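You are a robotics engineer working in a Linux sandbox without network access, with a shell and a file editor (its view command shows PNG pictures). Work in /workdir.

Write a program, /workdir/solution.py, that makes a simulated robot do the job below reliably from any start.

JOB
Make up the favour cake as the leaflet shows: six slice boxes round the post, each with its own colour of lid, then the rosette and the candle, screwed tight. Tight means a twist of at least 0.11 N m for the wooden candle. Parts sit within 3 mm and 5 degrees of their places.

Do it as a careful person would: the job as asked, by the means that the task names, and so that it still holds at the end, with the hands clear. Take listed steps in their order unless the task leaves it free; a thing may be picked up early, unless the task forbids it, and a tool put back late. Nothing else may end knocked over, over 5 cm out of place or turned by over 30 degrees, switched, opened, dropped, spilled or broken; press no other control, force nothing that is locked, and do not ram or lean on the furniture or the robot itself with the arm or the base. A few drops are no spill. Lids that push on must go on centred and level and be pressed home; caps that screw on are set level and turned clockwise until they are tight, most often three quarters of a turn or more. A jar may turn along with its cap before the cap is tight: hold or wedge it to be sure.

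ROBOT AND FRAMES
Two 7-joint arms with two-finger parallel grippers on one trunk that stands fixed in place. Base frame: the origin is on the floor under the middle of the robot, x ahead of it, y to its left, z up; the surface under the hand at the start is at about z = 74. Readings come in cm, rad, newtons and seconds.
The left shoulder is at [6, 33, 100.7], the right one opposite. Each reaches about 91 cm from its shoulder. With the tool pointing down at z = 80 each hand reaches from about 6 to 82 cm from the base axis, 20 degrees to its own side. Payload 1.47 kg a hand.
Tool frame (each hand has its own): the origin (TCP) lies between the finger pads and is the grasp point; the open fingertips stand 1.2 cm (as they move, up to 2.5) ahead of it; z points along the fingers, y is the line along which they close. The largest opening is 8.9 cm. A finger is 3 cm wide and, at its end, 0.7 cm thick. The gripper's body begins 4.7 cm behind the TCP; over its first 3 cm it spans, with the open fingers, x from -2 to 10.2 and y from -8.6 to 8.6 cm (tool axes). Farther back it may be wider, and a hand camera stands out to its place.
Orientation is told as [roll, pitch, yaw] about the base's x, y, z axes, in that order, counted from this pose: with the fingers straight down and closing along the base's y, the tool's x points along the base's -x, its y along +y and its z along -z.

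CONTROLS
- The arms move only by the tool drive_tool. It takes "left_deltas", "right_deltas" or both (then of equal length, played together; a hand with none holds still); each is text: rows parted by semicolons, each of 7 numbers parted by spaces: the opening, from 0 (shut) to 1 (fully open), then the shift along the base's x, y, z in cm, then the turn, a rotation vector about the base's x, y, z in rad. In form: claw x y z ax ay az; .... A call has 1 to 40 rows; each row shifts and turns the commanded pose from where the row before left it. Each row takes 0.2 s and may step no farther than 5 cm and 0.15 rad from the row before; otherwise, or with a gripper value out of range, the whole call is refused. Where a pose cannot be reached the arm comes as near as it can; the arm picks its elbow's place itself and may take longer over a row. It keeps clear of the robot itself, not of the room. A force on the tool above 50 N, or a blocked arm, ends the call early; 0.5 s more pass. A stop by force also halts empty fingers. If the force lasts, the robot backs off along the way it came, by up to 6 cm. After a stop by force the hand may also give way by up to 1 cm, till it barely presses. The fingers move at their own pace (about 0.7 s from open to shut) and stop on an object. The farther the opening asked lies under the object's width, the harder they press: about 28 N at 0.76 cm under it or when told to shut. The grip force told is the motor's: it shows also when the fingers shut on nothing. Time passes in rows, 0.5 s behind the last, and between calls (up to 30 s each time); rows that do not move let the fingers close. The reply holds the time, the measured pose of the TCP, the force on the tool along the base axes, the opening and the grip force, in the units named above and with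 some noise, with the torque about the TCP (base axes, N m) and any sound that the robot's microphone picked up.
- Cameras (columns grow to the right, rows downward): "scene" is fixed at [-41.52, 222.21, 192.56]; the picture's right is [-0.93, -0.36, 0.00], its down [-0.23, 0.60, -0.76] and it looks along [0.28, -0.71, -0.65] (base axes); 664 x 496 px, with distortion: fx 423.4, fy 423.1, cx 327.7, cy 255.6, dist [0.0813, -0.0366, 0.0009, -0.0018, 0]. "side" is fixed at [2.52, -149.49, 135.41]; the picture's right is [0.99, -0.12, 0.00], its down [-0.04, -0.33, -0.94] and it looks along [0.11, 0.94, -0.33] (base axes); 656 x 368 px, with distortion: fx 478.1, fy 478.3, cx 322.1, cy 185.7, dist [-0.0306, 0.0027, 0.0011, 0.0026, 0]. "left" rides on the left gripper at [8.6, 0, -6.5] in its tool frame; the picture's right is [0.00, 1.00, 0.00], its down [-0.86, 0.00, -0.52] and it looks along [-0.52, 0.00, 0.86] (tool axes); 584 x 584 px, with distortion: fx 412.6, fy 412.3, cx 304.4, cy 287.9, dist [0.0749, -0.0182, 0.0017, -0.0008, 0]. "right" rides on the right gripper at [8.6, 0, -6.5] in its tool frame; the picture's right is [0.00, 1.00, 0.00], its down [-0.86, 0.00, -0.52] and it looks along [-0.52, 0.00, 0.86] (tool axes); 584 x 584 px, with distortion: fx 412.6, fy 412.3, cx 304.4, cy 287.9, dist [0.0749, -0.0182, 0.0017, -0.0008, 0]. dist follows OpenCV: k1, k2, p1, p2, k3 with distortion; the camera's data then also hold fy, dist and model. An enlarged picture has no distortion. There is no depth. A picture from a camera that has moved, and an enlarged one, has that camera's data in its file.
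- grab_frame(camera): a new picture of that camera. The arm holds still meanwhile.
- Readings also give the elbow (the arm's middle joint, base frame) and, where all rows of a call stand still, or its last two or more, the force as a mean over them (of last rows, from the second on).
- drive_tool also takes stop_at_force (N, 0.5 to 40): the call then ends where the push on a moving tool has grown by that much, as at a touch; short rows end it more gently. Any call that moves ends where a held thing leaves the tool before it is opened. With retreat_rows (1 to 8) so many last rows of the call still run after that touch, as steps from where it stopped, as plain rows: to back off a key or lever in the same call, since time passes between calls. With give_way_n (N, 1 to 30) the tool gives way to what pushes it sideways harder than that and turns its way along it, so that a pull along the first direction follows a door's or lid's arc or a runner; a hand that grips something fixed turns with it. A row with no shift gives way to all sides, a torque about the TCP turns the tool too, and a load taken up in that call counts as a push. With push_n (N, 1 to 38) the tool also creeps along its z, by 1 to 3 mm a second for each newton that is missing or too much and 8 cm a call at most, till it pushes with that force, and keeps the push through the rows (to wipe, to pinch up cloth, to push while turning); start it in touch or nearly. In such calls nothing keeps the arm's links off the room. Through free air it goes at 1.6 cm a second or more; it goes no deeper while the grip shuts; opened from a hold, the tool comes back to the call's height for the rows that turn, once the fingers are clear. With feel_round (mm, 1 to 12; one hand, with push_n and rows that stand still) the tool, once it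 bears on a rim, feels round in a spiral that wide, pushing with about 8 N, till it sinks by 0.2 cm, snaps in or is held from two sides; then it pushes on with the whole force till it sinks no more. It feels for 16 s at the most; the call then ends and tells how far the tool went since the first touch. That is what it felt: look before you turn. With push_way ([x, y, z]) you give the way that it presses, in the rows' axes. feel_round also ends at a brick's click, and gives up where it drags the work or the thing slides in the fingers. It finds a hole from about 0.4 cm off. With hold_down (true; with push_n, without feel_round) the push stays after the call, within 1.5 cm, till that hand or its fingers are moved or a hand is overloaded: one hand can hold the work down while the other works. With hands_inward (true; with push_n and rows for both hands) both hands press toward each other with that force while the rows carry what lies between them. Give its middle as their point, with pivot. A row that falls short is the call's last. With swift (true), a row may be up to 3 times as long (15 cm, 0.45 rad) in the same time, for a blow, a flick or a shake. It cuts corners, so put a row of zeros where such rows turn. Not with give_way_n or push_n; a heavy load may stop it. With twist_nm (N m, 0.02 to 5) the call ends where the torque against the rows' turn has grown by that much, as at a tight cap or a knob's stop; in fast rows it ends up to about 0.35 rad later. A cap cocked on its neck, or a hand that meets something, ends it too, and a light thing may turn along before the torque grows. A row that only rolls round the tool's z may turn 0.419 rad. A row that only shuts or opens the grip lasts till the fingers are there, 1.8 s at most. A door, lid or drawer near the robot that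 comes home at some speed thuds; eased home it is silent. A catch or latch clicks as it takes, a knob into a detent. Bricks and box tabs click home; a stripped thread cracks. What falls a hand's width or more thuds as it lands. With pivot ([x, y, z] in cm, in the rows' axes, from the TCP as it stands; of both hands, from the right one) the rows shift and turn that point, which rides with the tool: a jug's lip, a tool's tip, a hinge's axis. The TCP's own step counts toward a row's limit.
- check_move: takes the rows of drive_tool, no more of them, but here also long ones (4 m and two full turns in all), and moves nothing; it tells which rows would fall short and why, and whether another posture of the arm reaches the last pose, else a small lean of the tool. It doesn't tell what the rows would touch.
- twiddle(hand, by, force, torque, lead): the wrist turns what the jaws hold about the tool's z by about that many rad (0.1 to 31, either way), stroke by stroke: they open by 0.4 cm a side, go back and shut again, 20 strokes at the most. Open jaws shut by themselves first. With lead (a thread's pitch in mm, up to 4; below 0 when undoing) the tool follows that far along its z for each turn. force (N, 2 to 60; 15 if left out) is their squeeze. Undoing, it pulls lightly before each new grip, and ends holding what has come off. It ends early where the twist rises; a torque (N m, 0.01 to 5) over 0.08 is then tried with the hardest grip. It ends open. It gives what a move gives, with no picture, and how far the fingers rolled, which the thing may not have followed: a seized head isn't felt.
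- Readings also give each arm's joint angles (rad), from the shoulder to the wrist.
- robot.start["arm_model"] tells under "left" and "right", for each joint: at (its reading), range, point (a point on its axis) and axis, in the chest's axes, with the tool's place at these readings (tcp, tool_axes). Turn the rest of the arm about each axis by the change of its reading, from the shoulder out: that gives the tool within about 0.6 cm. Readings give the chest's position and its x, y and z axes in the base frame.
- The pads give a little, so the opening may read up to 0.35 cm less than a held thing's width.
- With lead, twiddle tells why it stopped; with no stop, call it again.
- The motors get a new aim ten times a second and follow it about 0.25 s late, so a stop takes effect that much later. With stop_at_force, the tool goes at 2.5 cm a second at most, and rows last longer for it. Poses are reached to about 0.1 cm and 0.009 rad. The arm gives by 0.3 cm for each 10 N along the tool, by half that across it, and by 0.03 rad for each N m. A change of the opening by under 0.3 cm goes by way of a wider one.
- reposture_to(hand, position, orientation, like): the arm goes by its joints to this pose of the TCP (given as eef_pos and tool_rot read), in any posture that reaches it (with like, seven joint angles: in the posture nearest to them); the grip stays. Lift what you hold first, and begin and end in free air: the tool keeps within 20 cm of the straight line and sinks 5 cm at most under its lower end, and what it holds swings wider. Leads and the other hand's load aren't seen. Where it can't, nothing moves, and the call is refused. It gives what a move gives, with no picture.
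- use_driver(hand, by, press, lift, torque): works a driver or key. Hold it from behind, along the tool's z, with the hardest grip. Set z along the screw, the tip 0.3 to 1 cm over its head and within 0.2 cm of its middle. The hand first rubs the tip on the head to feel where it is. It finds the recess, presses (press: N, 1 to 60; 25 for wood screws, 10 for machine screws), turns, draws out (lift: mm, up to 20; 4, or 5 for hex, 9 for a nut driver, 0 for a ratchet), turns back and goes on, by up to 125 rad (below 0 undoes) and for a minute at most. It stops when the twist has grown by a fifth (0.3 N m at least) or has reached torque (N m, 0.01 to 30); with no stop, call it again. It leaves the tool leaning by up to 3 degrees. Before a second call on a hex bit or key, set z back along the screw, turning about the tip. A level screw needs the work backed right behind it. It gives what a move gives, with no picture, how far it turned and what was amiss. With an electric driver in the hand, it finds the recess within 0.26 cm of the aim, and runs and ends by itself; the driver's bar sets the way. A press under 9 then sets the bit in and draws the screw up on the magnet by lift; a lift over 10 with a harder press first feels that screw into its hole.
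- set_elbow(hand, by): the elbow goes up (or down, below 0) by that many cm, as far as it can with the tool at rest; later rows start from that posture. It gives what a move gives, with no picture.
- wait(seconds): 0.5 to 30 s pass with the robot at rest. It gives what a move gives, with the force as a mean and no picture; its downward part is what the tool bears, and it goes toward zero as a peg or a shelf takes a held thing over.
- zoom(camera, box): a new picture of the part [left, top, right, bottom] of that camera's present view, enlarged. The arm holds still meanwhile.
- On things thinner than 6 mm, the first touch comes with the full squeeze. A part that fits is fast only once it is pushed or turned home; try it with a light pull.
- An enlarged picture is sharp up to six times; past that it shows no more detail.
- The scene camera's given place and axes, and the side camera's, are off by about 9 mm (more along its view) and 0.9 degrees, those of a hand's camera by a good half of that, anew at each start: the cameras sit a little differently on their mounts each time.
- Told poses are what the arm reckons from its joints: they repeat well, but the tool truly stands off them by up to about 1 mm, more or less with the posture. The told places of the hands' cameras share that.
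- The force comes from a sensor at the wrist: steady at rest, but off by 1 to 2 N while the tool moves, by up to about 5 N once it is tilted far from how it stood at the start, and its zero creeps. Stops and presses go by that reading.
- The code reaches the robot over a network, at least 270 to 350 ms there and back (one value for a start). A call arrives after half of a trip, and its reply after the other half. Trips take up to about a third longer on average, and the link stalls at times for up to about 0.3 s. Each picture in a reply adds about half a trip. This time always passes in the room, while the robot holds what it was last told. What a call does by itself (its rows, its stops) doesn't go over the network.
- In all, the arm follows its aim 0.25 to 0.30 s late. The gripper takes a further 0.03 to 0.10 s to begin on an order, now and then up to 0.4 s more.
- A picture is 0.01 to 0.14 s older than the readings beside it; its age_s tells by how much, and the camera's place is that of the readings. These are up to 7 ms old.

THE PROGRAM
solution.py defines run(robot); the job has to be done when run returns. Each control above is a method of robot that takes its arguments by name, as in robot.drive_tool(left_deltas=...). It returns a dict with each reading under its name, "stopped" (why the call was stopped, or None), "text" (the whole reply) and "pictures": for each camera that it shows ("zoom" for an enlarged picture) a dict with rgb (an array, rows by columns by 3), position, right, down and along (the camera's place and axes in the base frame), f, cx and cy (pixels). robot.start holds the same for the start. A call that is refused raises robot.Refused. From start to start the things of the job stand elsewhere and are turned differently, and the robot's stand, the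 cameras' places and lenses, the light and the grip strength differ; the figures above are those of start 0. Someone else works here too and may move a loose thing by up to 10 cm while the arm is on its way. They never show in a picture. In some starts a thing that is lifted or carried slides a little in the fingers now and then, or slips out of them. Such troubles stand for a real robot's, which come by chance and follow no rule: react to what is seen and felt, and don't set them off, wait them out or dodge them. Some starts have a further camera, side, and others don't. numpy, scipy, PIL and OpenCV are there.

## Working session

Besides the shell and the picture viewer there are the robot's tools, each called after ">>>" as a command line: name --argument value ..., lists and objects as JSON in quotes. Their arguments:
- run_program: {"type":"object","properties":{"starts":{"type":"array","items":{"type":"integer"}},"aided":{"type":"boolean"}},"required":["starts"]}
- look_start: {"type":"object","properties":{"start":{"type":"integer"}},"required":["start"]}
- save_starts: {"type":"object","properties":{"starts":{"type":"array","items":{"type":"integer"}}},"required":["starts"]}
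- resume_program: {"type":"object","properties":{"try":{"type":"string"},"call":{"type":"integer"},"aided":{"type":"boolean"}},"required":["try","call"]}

Start 0 reads:
time_s: 0.0
left_eef_pos: [44.95, 11.09, 104.8]
left_tool_rot: [0.0, 0.0, 0.0]
left_force: [0.0, 0.0, 0.0]
left_wrist_torque: [0.0, 0.0, 0.0]
left_grip_width: 8.88
left_finger_force: 0.0
left_joint angles: [0.476, -0.112, 0.033, 1.93, 0.003, 1.323, -2.632]
left_elbow: [7.7, 31.91, 130.41]
right_eef_pos: [38.1, -26.2, 110.71]
right_tool_rot: [-0.002, -0.002, 0.002]
right_force: [0.0, 0.0, 0.0]
right_wrist_torque: [0.0, 0.0, 0.0]
right_grip_width: 8.88
right_finger_force: 0.1
right_joint angles: [1.3, -0.747, -0.689, 2.077, -0.452, 1.672, -2.436]
right_elbow: [4.7, -50.2, 124.99]
chest position: [-0.0, -0.02, 100.71]
chest axes: [[1.0, 0.0004, 0.0], [-0.0004, 1.0, 0.0], [0.0, 0.0, 1.0]]
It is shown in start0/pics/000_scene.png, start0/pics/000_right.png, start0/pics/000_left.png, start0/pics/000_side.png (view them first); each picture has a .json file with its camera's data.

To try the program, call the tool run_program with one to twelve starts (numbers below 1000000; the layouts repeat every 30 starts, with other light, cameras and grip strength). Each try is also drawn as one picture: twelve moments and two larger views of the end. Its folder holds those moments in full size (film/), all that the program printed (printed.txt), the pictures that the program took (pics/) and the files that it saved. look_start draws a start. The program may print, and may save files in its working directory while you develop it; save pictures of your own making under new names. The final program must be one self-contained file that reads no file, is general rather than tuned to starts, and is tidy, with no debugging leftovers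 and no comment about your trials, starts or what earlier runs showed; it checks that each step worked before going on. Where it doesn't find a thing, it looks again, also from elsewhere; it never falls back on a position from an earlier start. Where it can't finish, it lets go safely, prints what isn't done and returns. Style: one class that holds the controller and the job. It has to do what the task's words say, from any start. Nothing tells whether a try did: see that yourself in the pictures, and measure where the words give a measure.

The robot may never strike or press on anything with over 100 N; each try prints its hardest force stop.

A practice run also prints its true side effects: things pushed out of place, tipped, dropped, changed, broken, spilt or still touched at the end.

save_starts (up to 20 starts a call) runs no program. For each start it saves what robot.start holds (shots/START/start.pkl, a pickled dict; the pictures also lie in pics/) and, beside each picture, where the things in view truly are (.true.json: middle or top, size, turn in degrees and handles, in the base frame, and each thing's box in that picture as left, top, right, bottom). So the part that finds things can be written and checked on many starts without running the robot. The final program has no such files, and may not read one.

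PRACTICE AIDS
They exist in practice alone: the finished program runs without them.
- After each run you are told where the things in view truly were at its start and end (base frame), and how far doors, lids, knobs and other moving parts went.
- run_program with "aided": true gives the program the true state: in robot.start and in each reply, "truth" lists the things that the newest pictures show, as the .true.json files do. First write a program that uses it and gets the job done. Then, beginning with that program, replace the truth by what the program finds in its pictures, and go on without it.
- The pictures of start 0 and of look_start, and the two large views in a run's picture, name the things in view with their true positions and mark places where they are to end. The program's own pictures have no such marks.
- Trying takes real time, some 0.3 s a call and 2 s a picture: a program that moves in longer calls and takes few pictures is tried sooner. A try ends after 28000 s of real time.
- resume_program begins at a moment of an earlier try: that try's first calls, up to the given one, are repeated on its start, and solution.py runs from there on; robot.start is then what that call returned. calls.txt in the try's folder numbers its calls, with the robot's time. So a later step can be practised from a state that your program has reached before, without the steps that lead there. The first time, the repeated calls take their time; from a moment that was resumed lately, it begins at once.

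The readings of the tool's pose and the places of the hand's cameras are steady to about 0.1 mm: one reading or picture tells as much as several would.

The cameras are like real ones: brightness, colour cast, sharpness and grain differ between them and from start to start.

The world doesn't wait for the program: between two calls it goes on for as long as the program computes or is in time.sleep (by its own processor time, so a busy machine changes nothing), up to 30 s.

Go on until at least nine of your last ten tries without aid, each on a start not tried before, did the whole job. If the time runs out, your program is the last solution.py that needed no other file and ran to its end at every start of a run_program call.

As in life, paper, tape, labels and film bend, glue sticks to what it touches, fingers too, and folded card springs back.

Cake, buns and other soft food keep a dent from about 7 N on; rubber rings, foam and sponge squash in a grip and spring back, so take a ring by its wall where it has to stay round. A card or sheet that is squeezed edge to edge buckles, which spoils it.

```bash
cd /workdir; ls -laR . | head -60; cat start0/pics/*.json; nproc; free -g; python3 -c "import cv2, scipy, numpy; print(cv2.__version__, scipy.__version__, numpy.__version__)"
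```

```text
.:
total 16
drwxr-xr-x  4 agent agent 4096 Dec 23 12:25 .
drwxr-xr-x 22 root  root  4096 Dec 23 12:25 ..
drwxr-xr-x  2 agent agent 4096 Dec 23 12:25 pics
drwxr-xr-x  3 agent agent 4096 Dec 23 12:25 start0

./pics:
total 8
drwxr-xr-x 2 agent agent 4096 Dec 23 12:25 .
drwxr-xr-x 4 agent agent 4096 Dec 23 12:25 ..

./start0:
total 12
drwxr-xr-x 3 agent agent 4096 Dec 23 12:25 .
drwxr-xr-x 4 agent agent 4096 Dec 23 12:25 ..
drwxr-xr-x 2 agent agent 4096 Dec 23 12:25 pics

./start0/pics:
total 1756
drwxr-xr-x 2 agent agent   4096 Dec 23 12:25 .
drwxr-xr-x 3 agent agent   4096 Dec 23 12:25 ..
-rw-r--r-- 1 agent agent    274 Jan  1  1970 000_left.json
-rw-r--r-- 1 agent agent 417145 Jan  1  1970 000_left.png
-rw-r--r-- 1 agent agent    272 Jan  1  1970 000_right.json
-rw-r--r-- 1 agent agent 458767 Jan  1  1970 000_right.png
-rw-r--r-- 1 agent agent    277 Jan  1  1970 000_scene.json
-rw-r--r-- 1 agent agent 507008 Jan  1  1970 000_scene.png
-rw-r--r-- 1 agent agent    274 Jan  1  1970 000_side.json
-rw-r--r-- 1 agent agent 383611 Jan  1  1970 000_side.png
{"position": [36.25, 11.15, 111.28], "right": [0.0003, 1.0, -0.0002], "down": [0.8563, -0.0002, 0.5165], "along": [0.5165, -0.0003, -0.8563], "f": 412.6, "cx": 304.4, "cy": 287.9, "fy": 412.3, "dist": [0.0749, -0.0182, 0.0017, -0.0008, 0], "model": "radial", "age_s": 0.031}{"position": [29.43, -26.3, 117.22], "right": [-0.0003, 1.0, -0.0022], "down": [0.8554, 0.0015, 0.518], "along": [0.518, -0.0018, -0.8554], "f": 412.6, "cx": 304.4, "cy": 287.9, "fy": 412.3, "dist": [0.0749, -0.0182, 0.0017, -0.0008, 0], "model": "radial", "age_s": 0.053}{"position": [-41.52, 222.21, 192.56], "right": [-0.9317, -0.3633, 0.0], "down": [-0.2344, 0.6012, -0.764], "along": [0.2775, -0.7118, -0.6452], "f": 423.4, "cx": 327.7, "cy":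 255.6, "fy": 423.1, "dist": [0.0813, -0.0366, 0.0009, -0.0018, 0], "model": "radial", "age_s": 0.092}{"position": [2.52, -149.49, 135.41], "right": [0.9929, -0.1192, 0.0], "down": [-0.0398, -0.3311, -0.9428], "along": [0.1124, 0.936, -0.3335], "f": 478.1, "cx": 322.1, "cy": 185.7, "fy": 478.3, "dist": [-0.0306, 0.0027, 0.0011, 0.0026, 0], "model": "radial", "age_s": 0.098}2
               total        used        free      shared  buff/cache   available
Mem:               3           0           3           0           0           3
Swap:              0           0           0
4.12.0 1.16.1 2.3.5
```

View /workdir/start0/pics/000_scene.png

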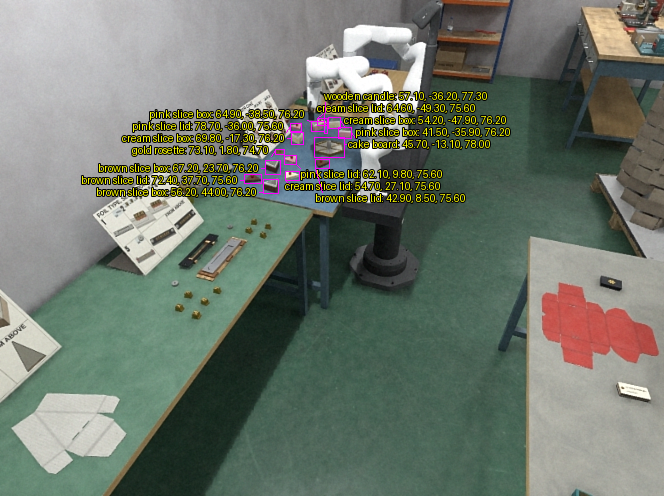

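View /workdir/start0/pics/000_right.png

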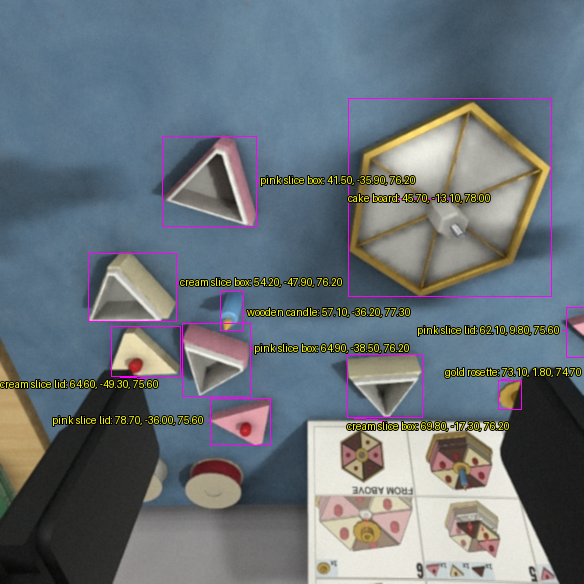

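View /workdir/start0/pics/000_left.png

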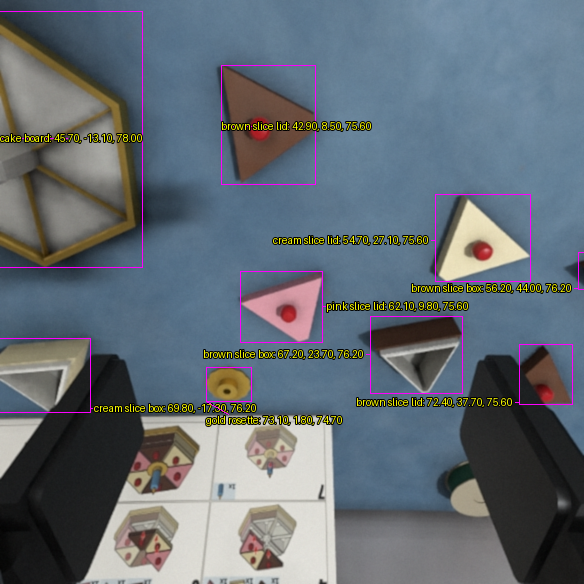

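View /workdir/start0/pics/000_side.png

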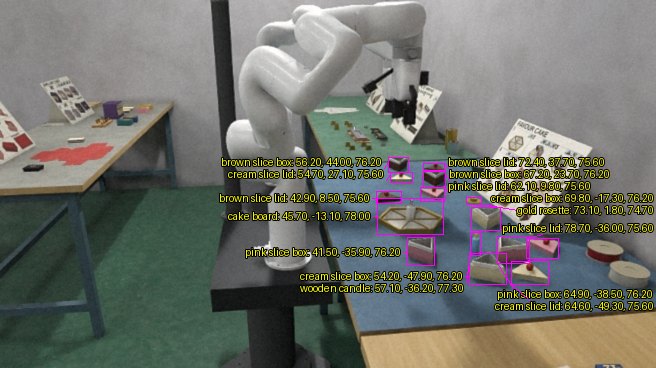

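>>> save_starts --starts '[0,1,2,3,4,5,6,7,8,9,10,11,12,13,14,15,16,17,18,19]'

```text
shots/0: start.pkl, pics/000_scene.true.json, pics/000_right.true.json, pics/000_left.true.json, pics/000_side.true.json
shots/1: start.pkl, pics/000_scene.true.json, pics/000_right.true.json, pics/000_left.true.json, pics/000_side.true.json
shots/2: start.pkl, pics/000_scene.true.json, pics/000_right.true.json, pics/000_left.true.json, pics/000_side.true.json
shots/3: start.pkl, pics/000_scene.true.json, pics/000_right.true.json, pics/000_left.true.json, pics/000_side.true.json
shots/4: start.pkl, pics/000_scene.true.json, pics/000_right.true.json, pics/000_left.true.json, pics/000_side.true.json
shots/5: start.pkl, pics/000_scene.true.json, pics/000_right.true.json, pics/000_left.true.json, pics/000_side.true.json
shots/6: start.pkl, pics/000_scene.true.json, pics/000_right.true.json, pics/000_left.true.json, pics/000_side.true.json
shots/7: start.pkl, pics/000_scene.true.json, pics/000_right.true.json, pics/000_left.true.json, pics/000_side.true.json
shots/8: start.pkl, pics/000_scene.true.json, pics/000_right.true.json, pics/000_left.true.json, pics/000_side.true.json
shots/9: start.pkl, pics/000_scene.true.json, pics/000_right.true.json, pics/000_left.true.json, pics/000_side.true.json
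shots/10: start.pkl, pics/000_scene.true.json, pics/000_right.true.json, pics/000_left.true.json, pics/000_side.true.json
shots/11: start.pkl, pics/000_scene.true.json, pics/000_right.true.json, pics/000_left.true.json, pics/000_side.true.json
shots/12: start.pkl, pics/000_scene.true.json, pics/000_right.true.json, pics/000_left.true.json, pics/000_side.true.json
shots/13: start.pkl, pics/000_scene.true.json, pics/000_right.true.json, pics/000_left.true.json, pics/000_side.true.json
shots/14: start.pkl, pics/000_scene.true.json, pics/000_right.true.json, pics/000_left.true.json, pics/000_side.true.json
shots/15: start.pkl, pics/000_scene.true.json, pics/000_right.true.json, pics/000_left.true.json, pics/000_side.true.json
shots/16: start.pkl, pics/000_scene.true.json, pics/000_right.true.json, pics/000_left.true.json, pics/000_side.true.json
shots/17: start.pkl, pics/000_scene.true.json, pics/000_right.true.json, pics/000_left.true.json, pics/000_side.true.json
shots/18: start.pkl, pics/000_scene.true.json, pics/000_right.true.json, pics/000_left.true.json, pics/000_side.true.json
shots/19: start.pkl, pics/000_scene.true.json, pics/000_right.true.json, pics/000_left.true.json, pics/000_side.true.json
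```

>>> save_starts --starts '[20,21,22,23,24,25,26,27,28,29]'

```text
shots/20: start.pkl, pics/000_scene.true.json, pics/000_right.true.json, pics/000_left.true.json, pics/000_side.true.json
shots/21: start.pkl, pics/000_scene.true.json, pics/000_right.true.json, pics/000_left.true.json, pics/000_side.true.json
shots/22: start.pkl, pics/000_scene.true.json, pics/000_right.true.json, pics/000_left.true.json, pics/000_side.true.json
shots/23: start.pkl, pics/000_scene.true.json, pics/000_right.true.json, pics/000_left.true.json, pics/000_side.true.json
shots/24: start.pkl, pics/000_scene.true.json, pics/000_right.true.json, pics/000_left.true.json, pics/000_side.true.json
shots/25: start.pkl, pics/000_scene.true.json, pics/000_right.true.json, pics/000_left.true.json, pics/000_side.true.json
shots/26: start.pkl, pics/000_scene.true.json, pics/000_right.true.json, pics/000_left.true.json, pics/000_side.true.json
shots/27: start.pkl, pics/000_scene.true.json, pics/000_right.true.json, pics/000_left.true.json, pics/000_side.true.json
shots/28: start.pkl, pics/000_scene.true.json, pics/000_right.true.json, pics/000_left.true.json, pics/000_side.true.json
shots/29: start.pkl, pics/000_scene.true.json, pics/000_right.true.json, pics/000_left.true.json, pics/000_side.true.json
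```

```bash
cd /workdir; ls shots/0 shots/0/pics; cat shots/0/pics/000_right.true.json; echo; python3 -c "
import pickle
d=pickle.load(open('shots/0/start.pkl','rb'))
for k,v in d.items():
    if k=='pictures':
        for c,p in v.items():
            print(c,{kk:(vv if kk!='rgb' else vv.shape) for kk,vv in p.items()})
    else: print(k,':',v)
"
```

```text
shots/0:
pics
start.pkl

shots/0/pics:
000_left.json
000_left.png
000_left.true.json
000_right.json
000_right.png
000_right.true.json
000_scene.json
000_scene.png
000_scene.true.json
000_side.json
000_side.png
000_side.true.json
{"time_s": 0.0, "things": [{"name": "cake board", "centre": [45.7, -13.1, 78.0], "size": [17.9, 20.7, 8.1], "yaw": -35.0, "tilt": 0, "foot_top_z": [74.0, 82.1], "box": [348, 98, 551, 296]}, {"name": "pink slice box", "centre": [64.9, -38.5, 76.2], "size": [6.8, 9.1, 4.4], "yaw": -86.0, "tilt": 0, "foot_top_z": [74.0, 78.4], "box": [182, 323, 250, 396]}, {"name": "pink slice lid", "centre": [62.1, 9.8, 75.6], "size": [6.8, 9.1, 3.2], "yaw": -160.0, "tilt": 0, "foot_top_z": [74.0, 77.2], "box": [566, 307, 610, 357]}, {"name": "cream slice box", "centre": [54.2, -47.9, 76.2], "size": [6.8, 9.1, 4.4], "yaw": 0.0, "tilt": 0, "foot_top_z": [74.0, 78.4], "box": [88, 253, 176, 321]}, {"name": "cream slice lid", "centre": [54.7, 27.1, 75.6], "size": [6.8, 9.1, 3.2], "yaw": 141.0, "tilt": 0, "foot_top_z": [74.0, 77.2]}, {"name": "brown slice box", "centre": [67.2, 23.7, 76.2], "size": [6.8, 9.1, 4.4], "yaw": -167.0, "tilt": 0, "foot_top_z": [74.0, 78.4]}, {"name": "brown slice lid", "centre": [72.4, 37.7, 75.6], "size": [6.8, 9.1, 3.2], "yaw": 122.0, "tilt": 0, "foot_top_z": [74.0, 77.2]}, {"name": "pink slice box", "centre": [41.5, -35.9, 76.2], "size": [6.8, 9.1, 4.4], "yaw": -19.0, "tilt": 0, "foot_top_z":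 [74.0, 78.4], "box": [162, 136, 256, 226]}, {"name": "pink slice lid", "centre": [78.7, -36.0, 75.6], "size": [6.8, 9.1, 3.2], "yaw": -161.0, "tilt": 0, "foot_top_z": [74.0, 77.2], "box": [210, 398, 270, 445]}, {"name": "cream slice box", "centre": [69.8, -17.3, 76.2], "size": [6.8, 9.1, 4.4], "yaw": -174.0, "tilt": 0, "foot_top_z": [74.0, 78.4], "box": [347, 354, 422, 417]}, {"name": "cream slice lid", "centre": [64.6, -49.3, 75.6], "size": [6.8, 9.1, 3.2], "yaw": 2.0, "tilt": 0, "foot_top_z": [74.0, 77.2], "box": [111, 326, 180, 376]}, {"name": "brown slice box", "centre": [56.2, 44.0, 76.2], "size": [6.8, 9.1, 4.4], "yaw": -37.0, "tilt": 0, "foot_top_z": [74.0, 78.4]}, {"name": "brown slice lid", "centre": [42.9, 8.5, 75.6], "size": [6.8, 9.1, 3.2], "yaw": -86.0, "tilt": 0, "foot_top_z": [74.0, 77.2]}, {"name": "gold rosette", "centre": [73.1, 1.8, 74.7], "size": [5.3, 5.3, 1.4], "yaw": -102.0, "tilt": 0, "foot_top_z": [74.0, 75.4], "box": [498, 380, 521, 409]}, {"name": "wooden candle", "centre": [57.1, -36.2, 77.3], "size": [2.0, 2.0, 6.6], "yaw": -76.0, "tilt": 0, "foot_top_z": [74.0, 80.6], "box": [220, 291, 243, 330]}]}
stopped : None
text : time_s: 0.0
left_eef_pos: [44.95, 11.09, 104.8]
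left_tool_rot: [0.0, 0.0, 0.0]
left_force: [0.0, 0.0, 0.0]
left_wrist_torque: [0.0, 0.0, 0.0]
left_grip_width: 8.88
left_finger_force: 0.0
left_joint angles: [0.476, -0.112, 0.033, 1.93, 0.003, 1.323, -2.632]
left_elbow: [7.7, 31.91, 130.41]
right_eef_pos: [38.1, -26.2, 110.71]
right_tool_rot: [-0.002, -0.002, 0.002]
right_force: [0.0, 0.0, 0.0]
right_wrist_torque: [0.0, 0.0, 0.0]
right_grip_width: 8.88
right_finger_force: 0.1
right_joint angles: [1.3, -0.747, -0.689, 2.077, -0.452, 1.672, -2.436]
right_elbow: [4.7, -50.2, 124.99]
chest position: [-0.0, -0.02, 100.71]
chest axes: [[1.0, 0.0004, 0.0], [-0.0004, 1.0, 0.0], [0.0, 0.0, 1.0]]
time_s : 0.0
left_eef_pos : [44.95, 11.09, 104.8]
left_tool_rot : [0.0, 0.0, 0.0]
left_force : [0.0, 0.0, 0.0]
left_wrist_torque : [0.0, 0.0, 0.0]
left_grip_width : 8.88
left_finger_force : 0.0
left_joint angles : [0.476, -0.112, 0.033, 1.93, 0.003, 1.323, -2.632]
left_elbow : [7.7, 31.91, 130.41]
right_eef_pos : [38.1, -26.2, 110.71]
right_tool_rot : [-0.002, -0.002, 0.002]
right_force : [0.0, 0.0, 0.0]
right_wrist_torque : [0.0, 0.0, 0.0]
right_grip_width : 8.88
right_finger_force : 0.1
right_joint angles : [1.3, -0.747, -0.689, 2.077, -0.452, 1.672, -2.436]
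right_elbow : [4.7, -50.2, 124.99]
chest position : [-0.0, -0.02, 100.71]
chest axes : [[1.0, 0.0004, 0.0], [-0.0004, 1.0, 0.0], [0.0, 0.0, 1.0]]
scene {'position': array([-41.52, 222.21, 192.56]), 'right': array([-0.9317, -0.3633,  0.    ]), 'down': array([-0.2344,  0.6012, -0.764 ]), 'along': array([ 0.2775, -0.7118, -0.6452]), 'f': 423.4, 'cx': 327.7, 'cy': 255.6, 'fy': 423.1, 'dist': array([ 0.0813, -0.0366,  0.0009, -0.0018,  0.    ]), 'model': 'radial', 'age_s': 0.092, 'rgb': (496, 664, 3)}
right {'position': array([ 29.43, -26.3 , 117.22]), 'right': array([-3.0e-04,  1.0e+00, -2.2e-03]), 'down': array([0.8554, 0.0015, 0.518 ]), 'along': array([ 0.518 , -0.0018, -0.8554]), 'f': 412.6, 'cx': 304.4, 'cy': 287.9, 'fy': 412.3, 'dist': array([ 0.0749, -0.0182,  0.0017, -0.0008,  0.    ]), 'model': 'radial', 'age_s': 0.053, 'rgb': (584, 584, 3)}
left {'position': array([ 36.25,  11.15, 111.28]), 'right': array([ 3.e-04,  1.e+00, -2.e-04]), 'down': array([ 8.563e-01, -2.000e-04,  5.165e-01]), 'along': array([ 5.165e-01, -3.000e-04, -8.563e-01]), 'f': 412.6, 'cx': 304.4, 'cy': 287.9, 'fy': 412.3, 'dist': array([ 0.0749, -0.0182,  0.0017, -0.0008,  0.    ]), 'model': 'radial', 'age_s': 0.031, 'rgb': (584, 584, 3)}
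side {'position': array([   2.52, -149.49,  135.41]), 'right': array([ 0.9929, -0.1192,  0.    ]), 'down': array([-0.0398, -0.3311, -0.9428]), 'along': array([ 0.1124,  0.936 , -0.3335]), 'f': 478.1, 'cx': 322.1, 'cy': 185.7, 'fy': 478.3, 'dist': array([-0.0306,  0.0027,  0.0011,  0.0026,  0.    ]), 'model': 'radial', 'age_s': 0.098, 'rgb': (368, 656, 3)}
arm_model : {'left': {'at': [0.47665, -0.11118, 0.03403, 1.92999, 0.00401, 1.32244, -2.63178], 'range': [[-3.05433, 3.05433], [-2.02458, 2.05949], [-3.05433, 3.05433], [-0.05236, 3.15905], [-3.05433, 3.05433], [-1.65806, 3.10669], [-3.05433, 3.05433]], 'point': [[6.0, 33.0, 0.0], [6.0, 33.0, 0.0], [3.11, 34.49, 29.12], [7.66, 31.94, 29.7], [38.29, 14.79, 28.8], [38.29, 14.79, 28.8], [44.93, 11.08, 19.1]], 'axis': [[0.0, 0.0, -1.0], [0.4589, 0.8885, 0.0], [0.0985, -0.0509, -0.9938], [0.4886, 0.8725, 0.0038], [-0.8462, 0.4729, 0.2456], [0.4878, 0.873, -0.0001], [-0.0002, 0.0002, 1.0]], 'slides': [False, False, False, False, False, False, False], 'tcp': [44.93, 11.08, 4.12], 'tool_axes': [[-1.0, -0.0003, -0.0002], [-0.0003, 1.0, -0.0002], [0.0002, -0.0002, -1.0]]}, 'right': {'at': [1.29957, -0.74648, -0.68941, 2.07764, -0.45221, 1.6722, -2.43648], 'range': [[-3.05433, 3.05433], [-2.02458, 2.05949], [-3.05433, 3.05433], [-0.05236, 3.15905], [-3.05433, 3.05433], [-1.65806, 3.10669], [-3.05433, 3.05433]], 'point': [[6.0, -33.0, 0.0], [6.0, -33.0, 0.0], [0.67, -52.17, 21.51], [4.68, -50.2, 24.26], [32.25, -31.1, 34.69], [32.25, -31.1, 34.69], [38.05, -26.19, 24.99]], 'axis': [[0.0, 0.0, 1.0], [-0.9634, 0.268, 0.0], [-0.1819, -0.6542, 0.7341], [-0.6183, 0.6566, 0.4319], [0.7568, 0.6457, 0.1017], [-0.6488, 0.7609, -0.0031], [0.0023, -0.002, -1.0]], 'slides': [False, False, False, False, False, False, False], 'tcp': [38.09, -26.22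, 10.01], 'tool_axes': [[-1.0, -0.0009, -0.0023], [-0.0009, 1.0, -0.002], [0.0023, -0.002, -1.0]]}}
```

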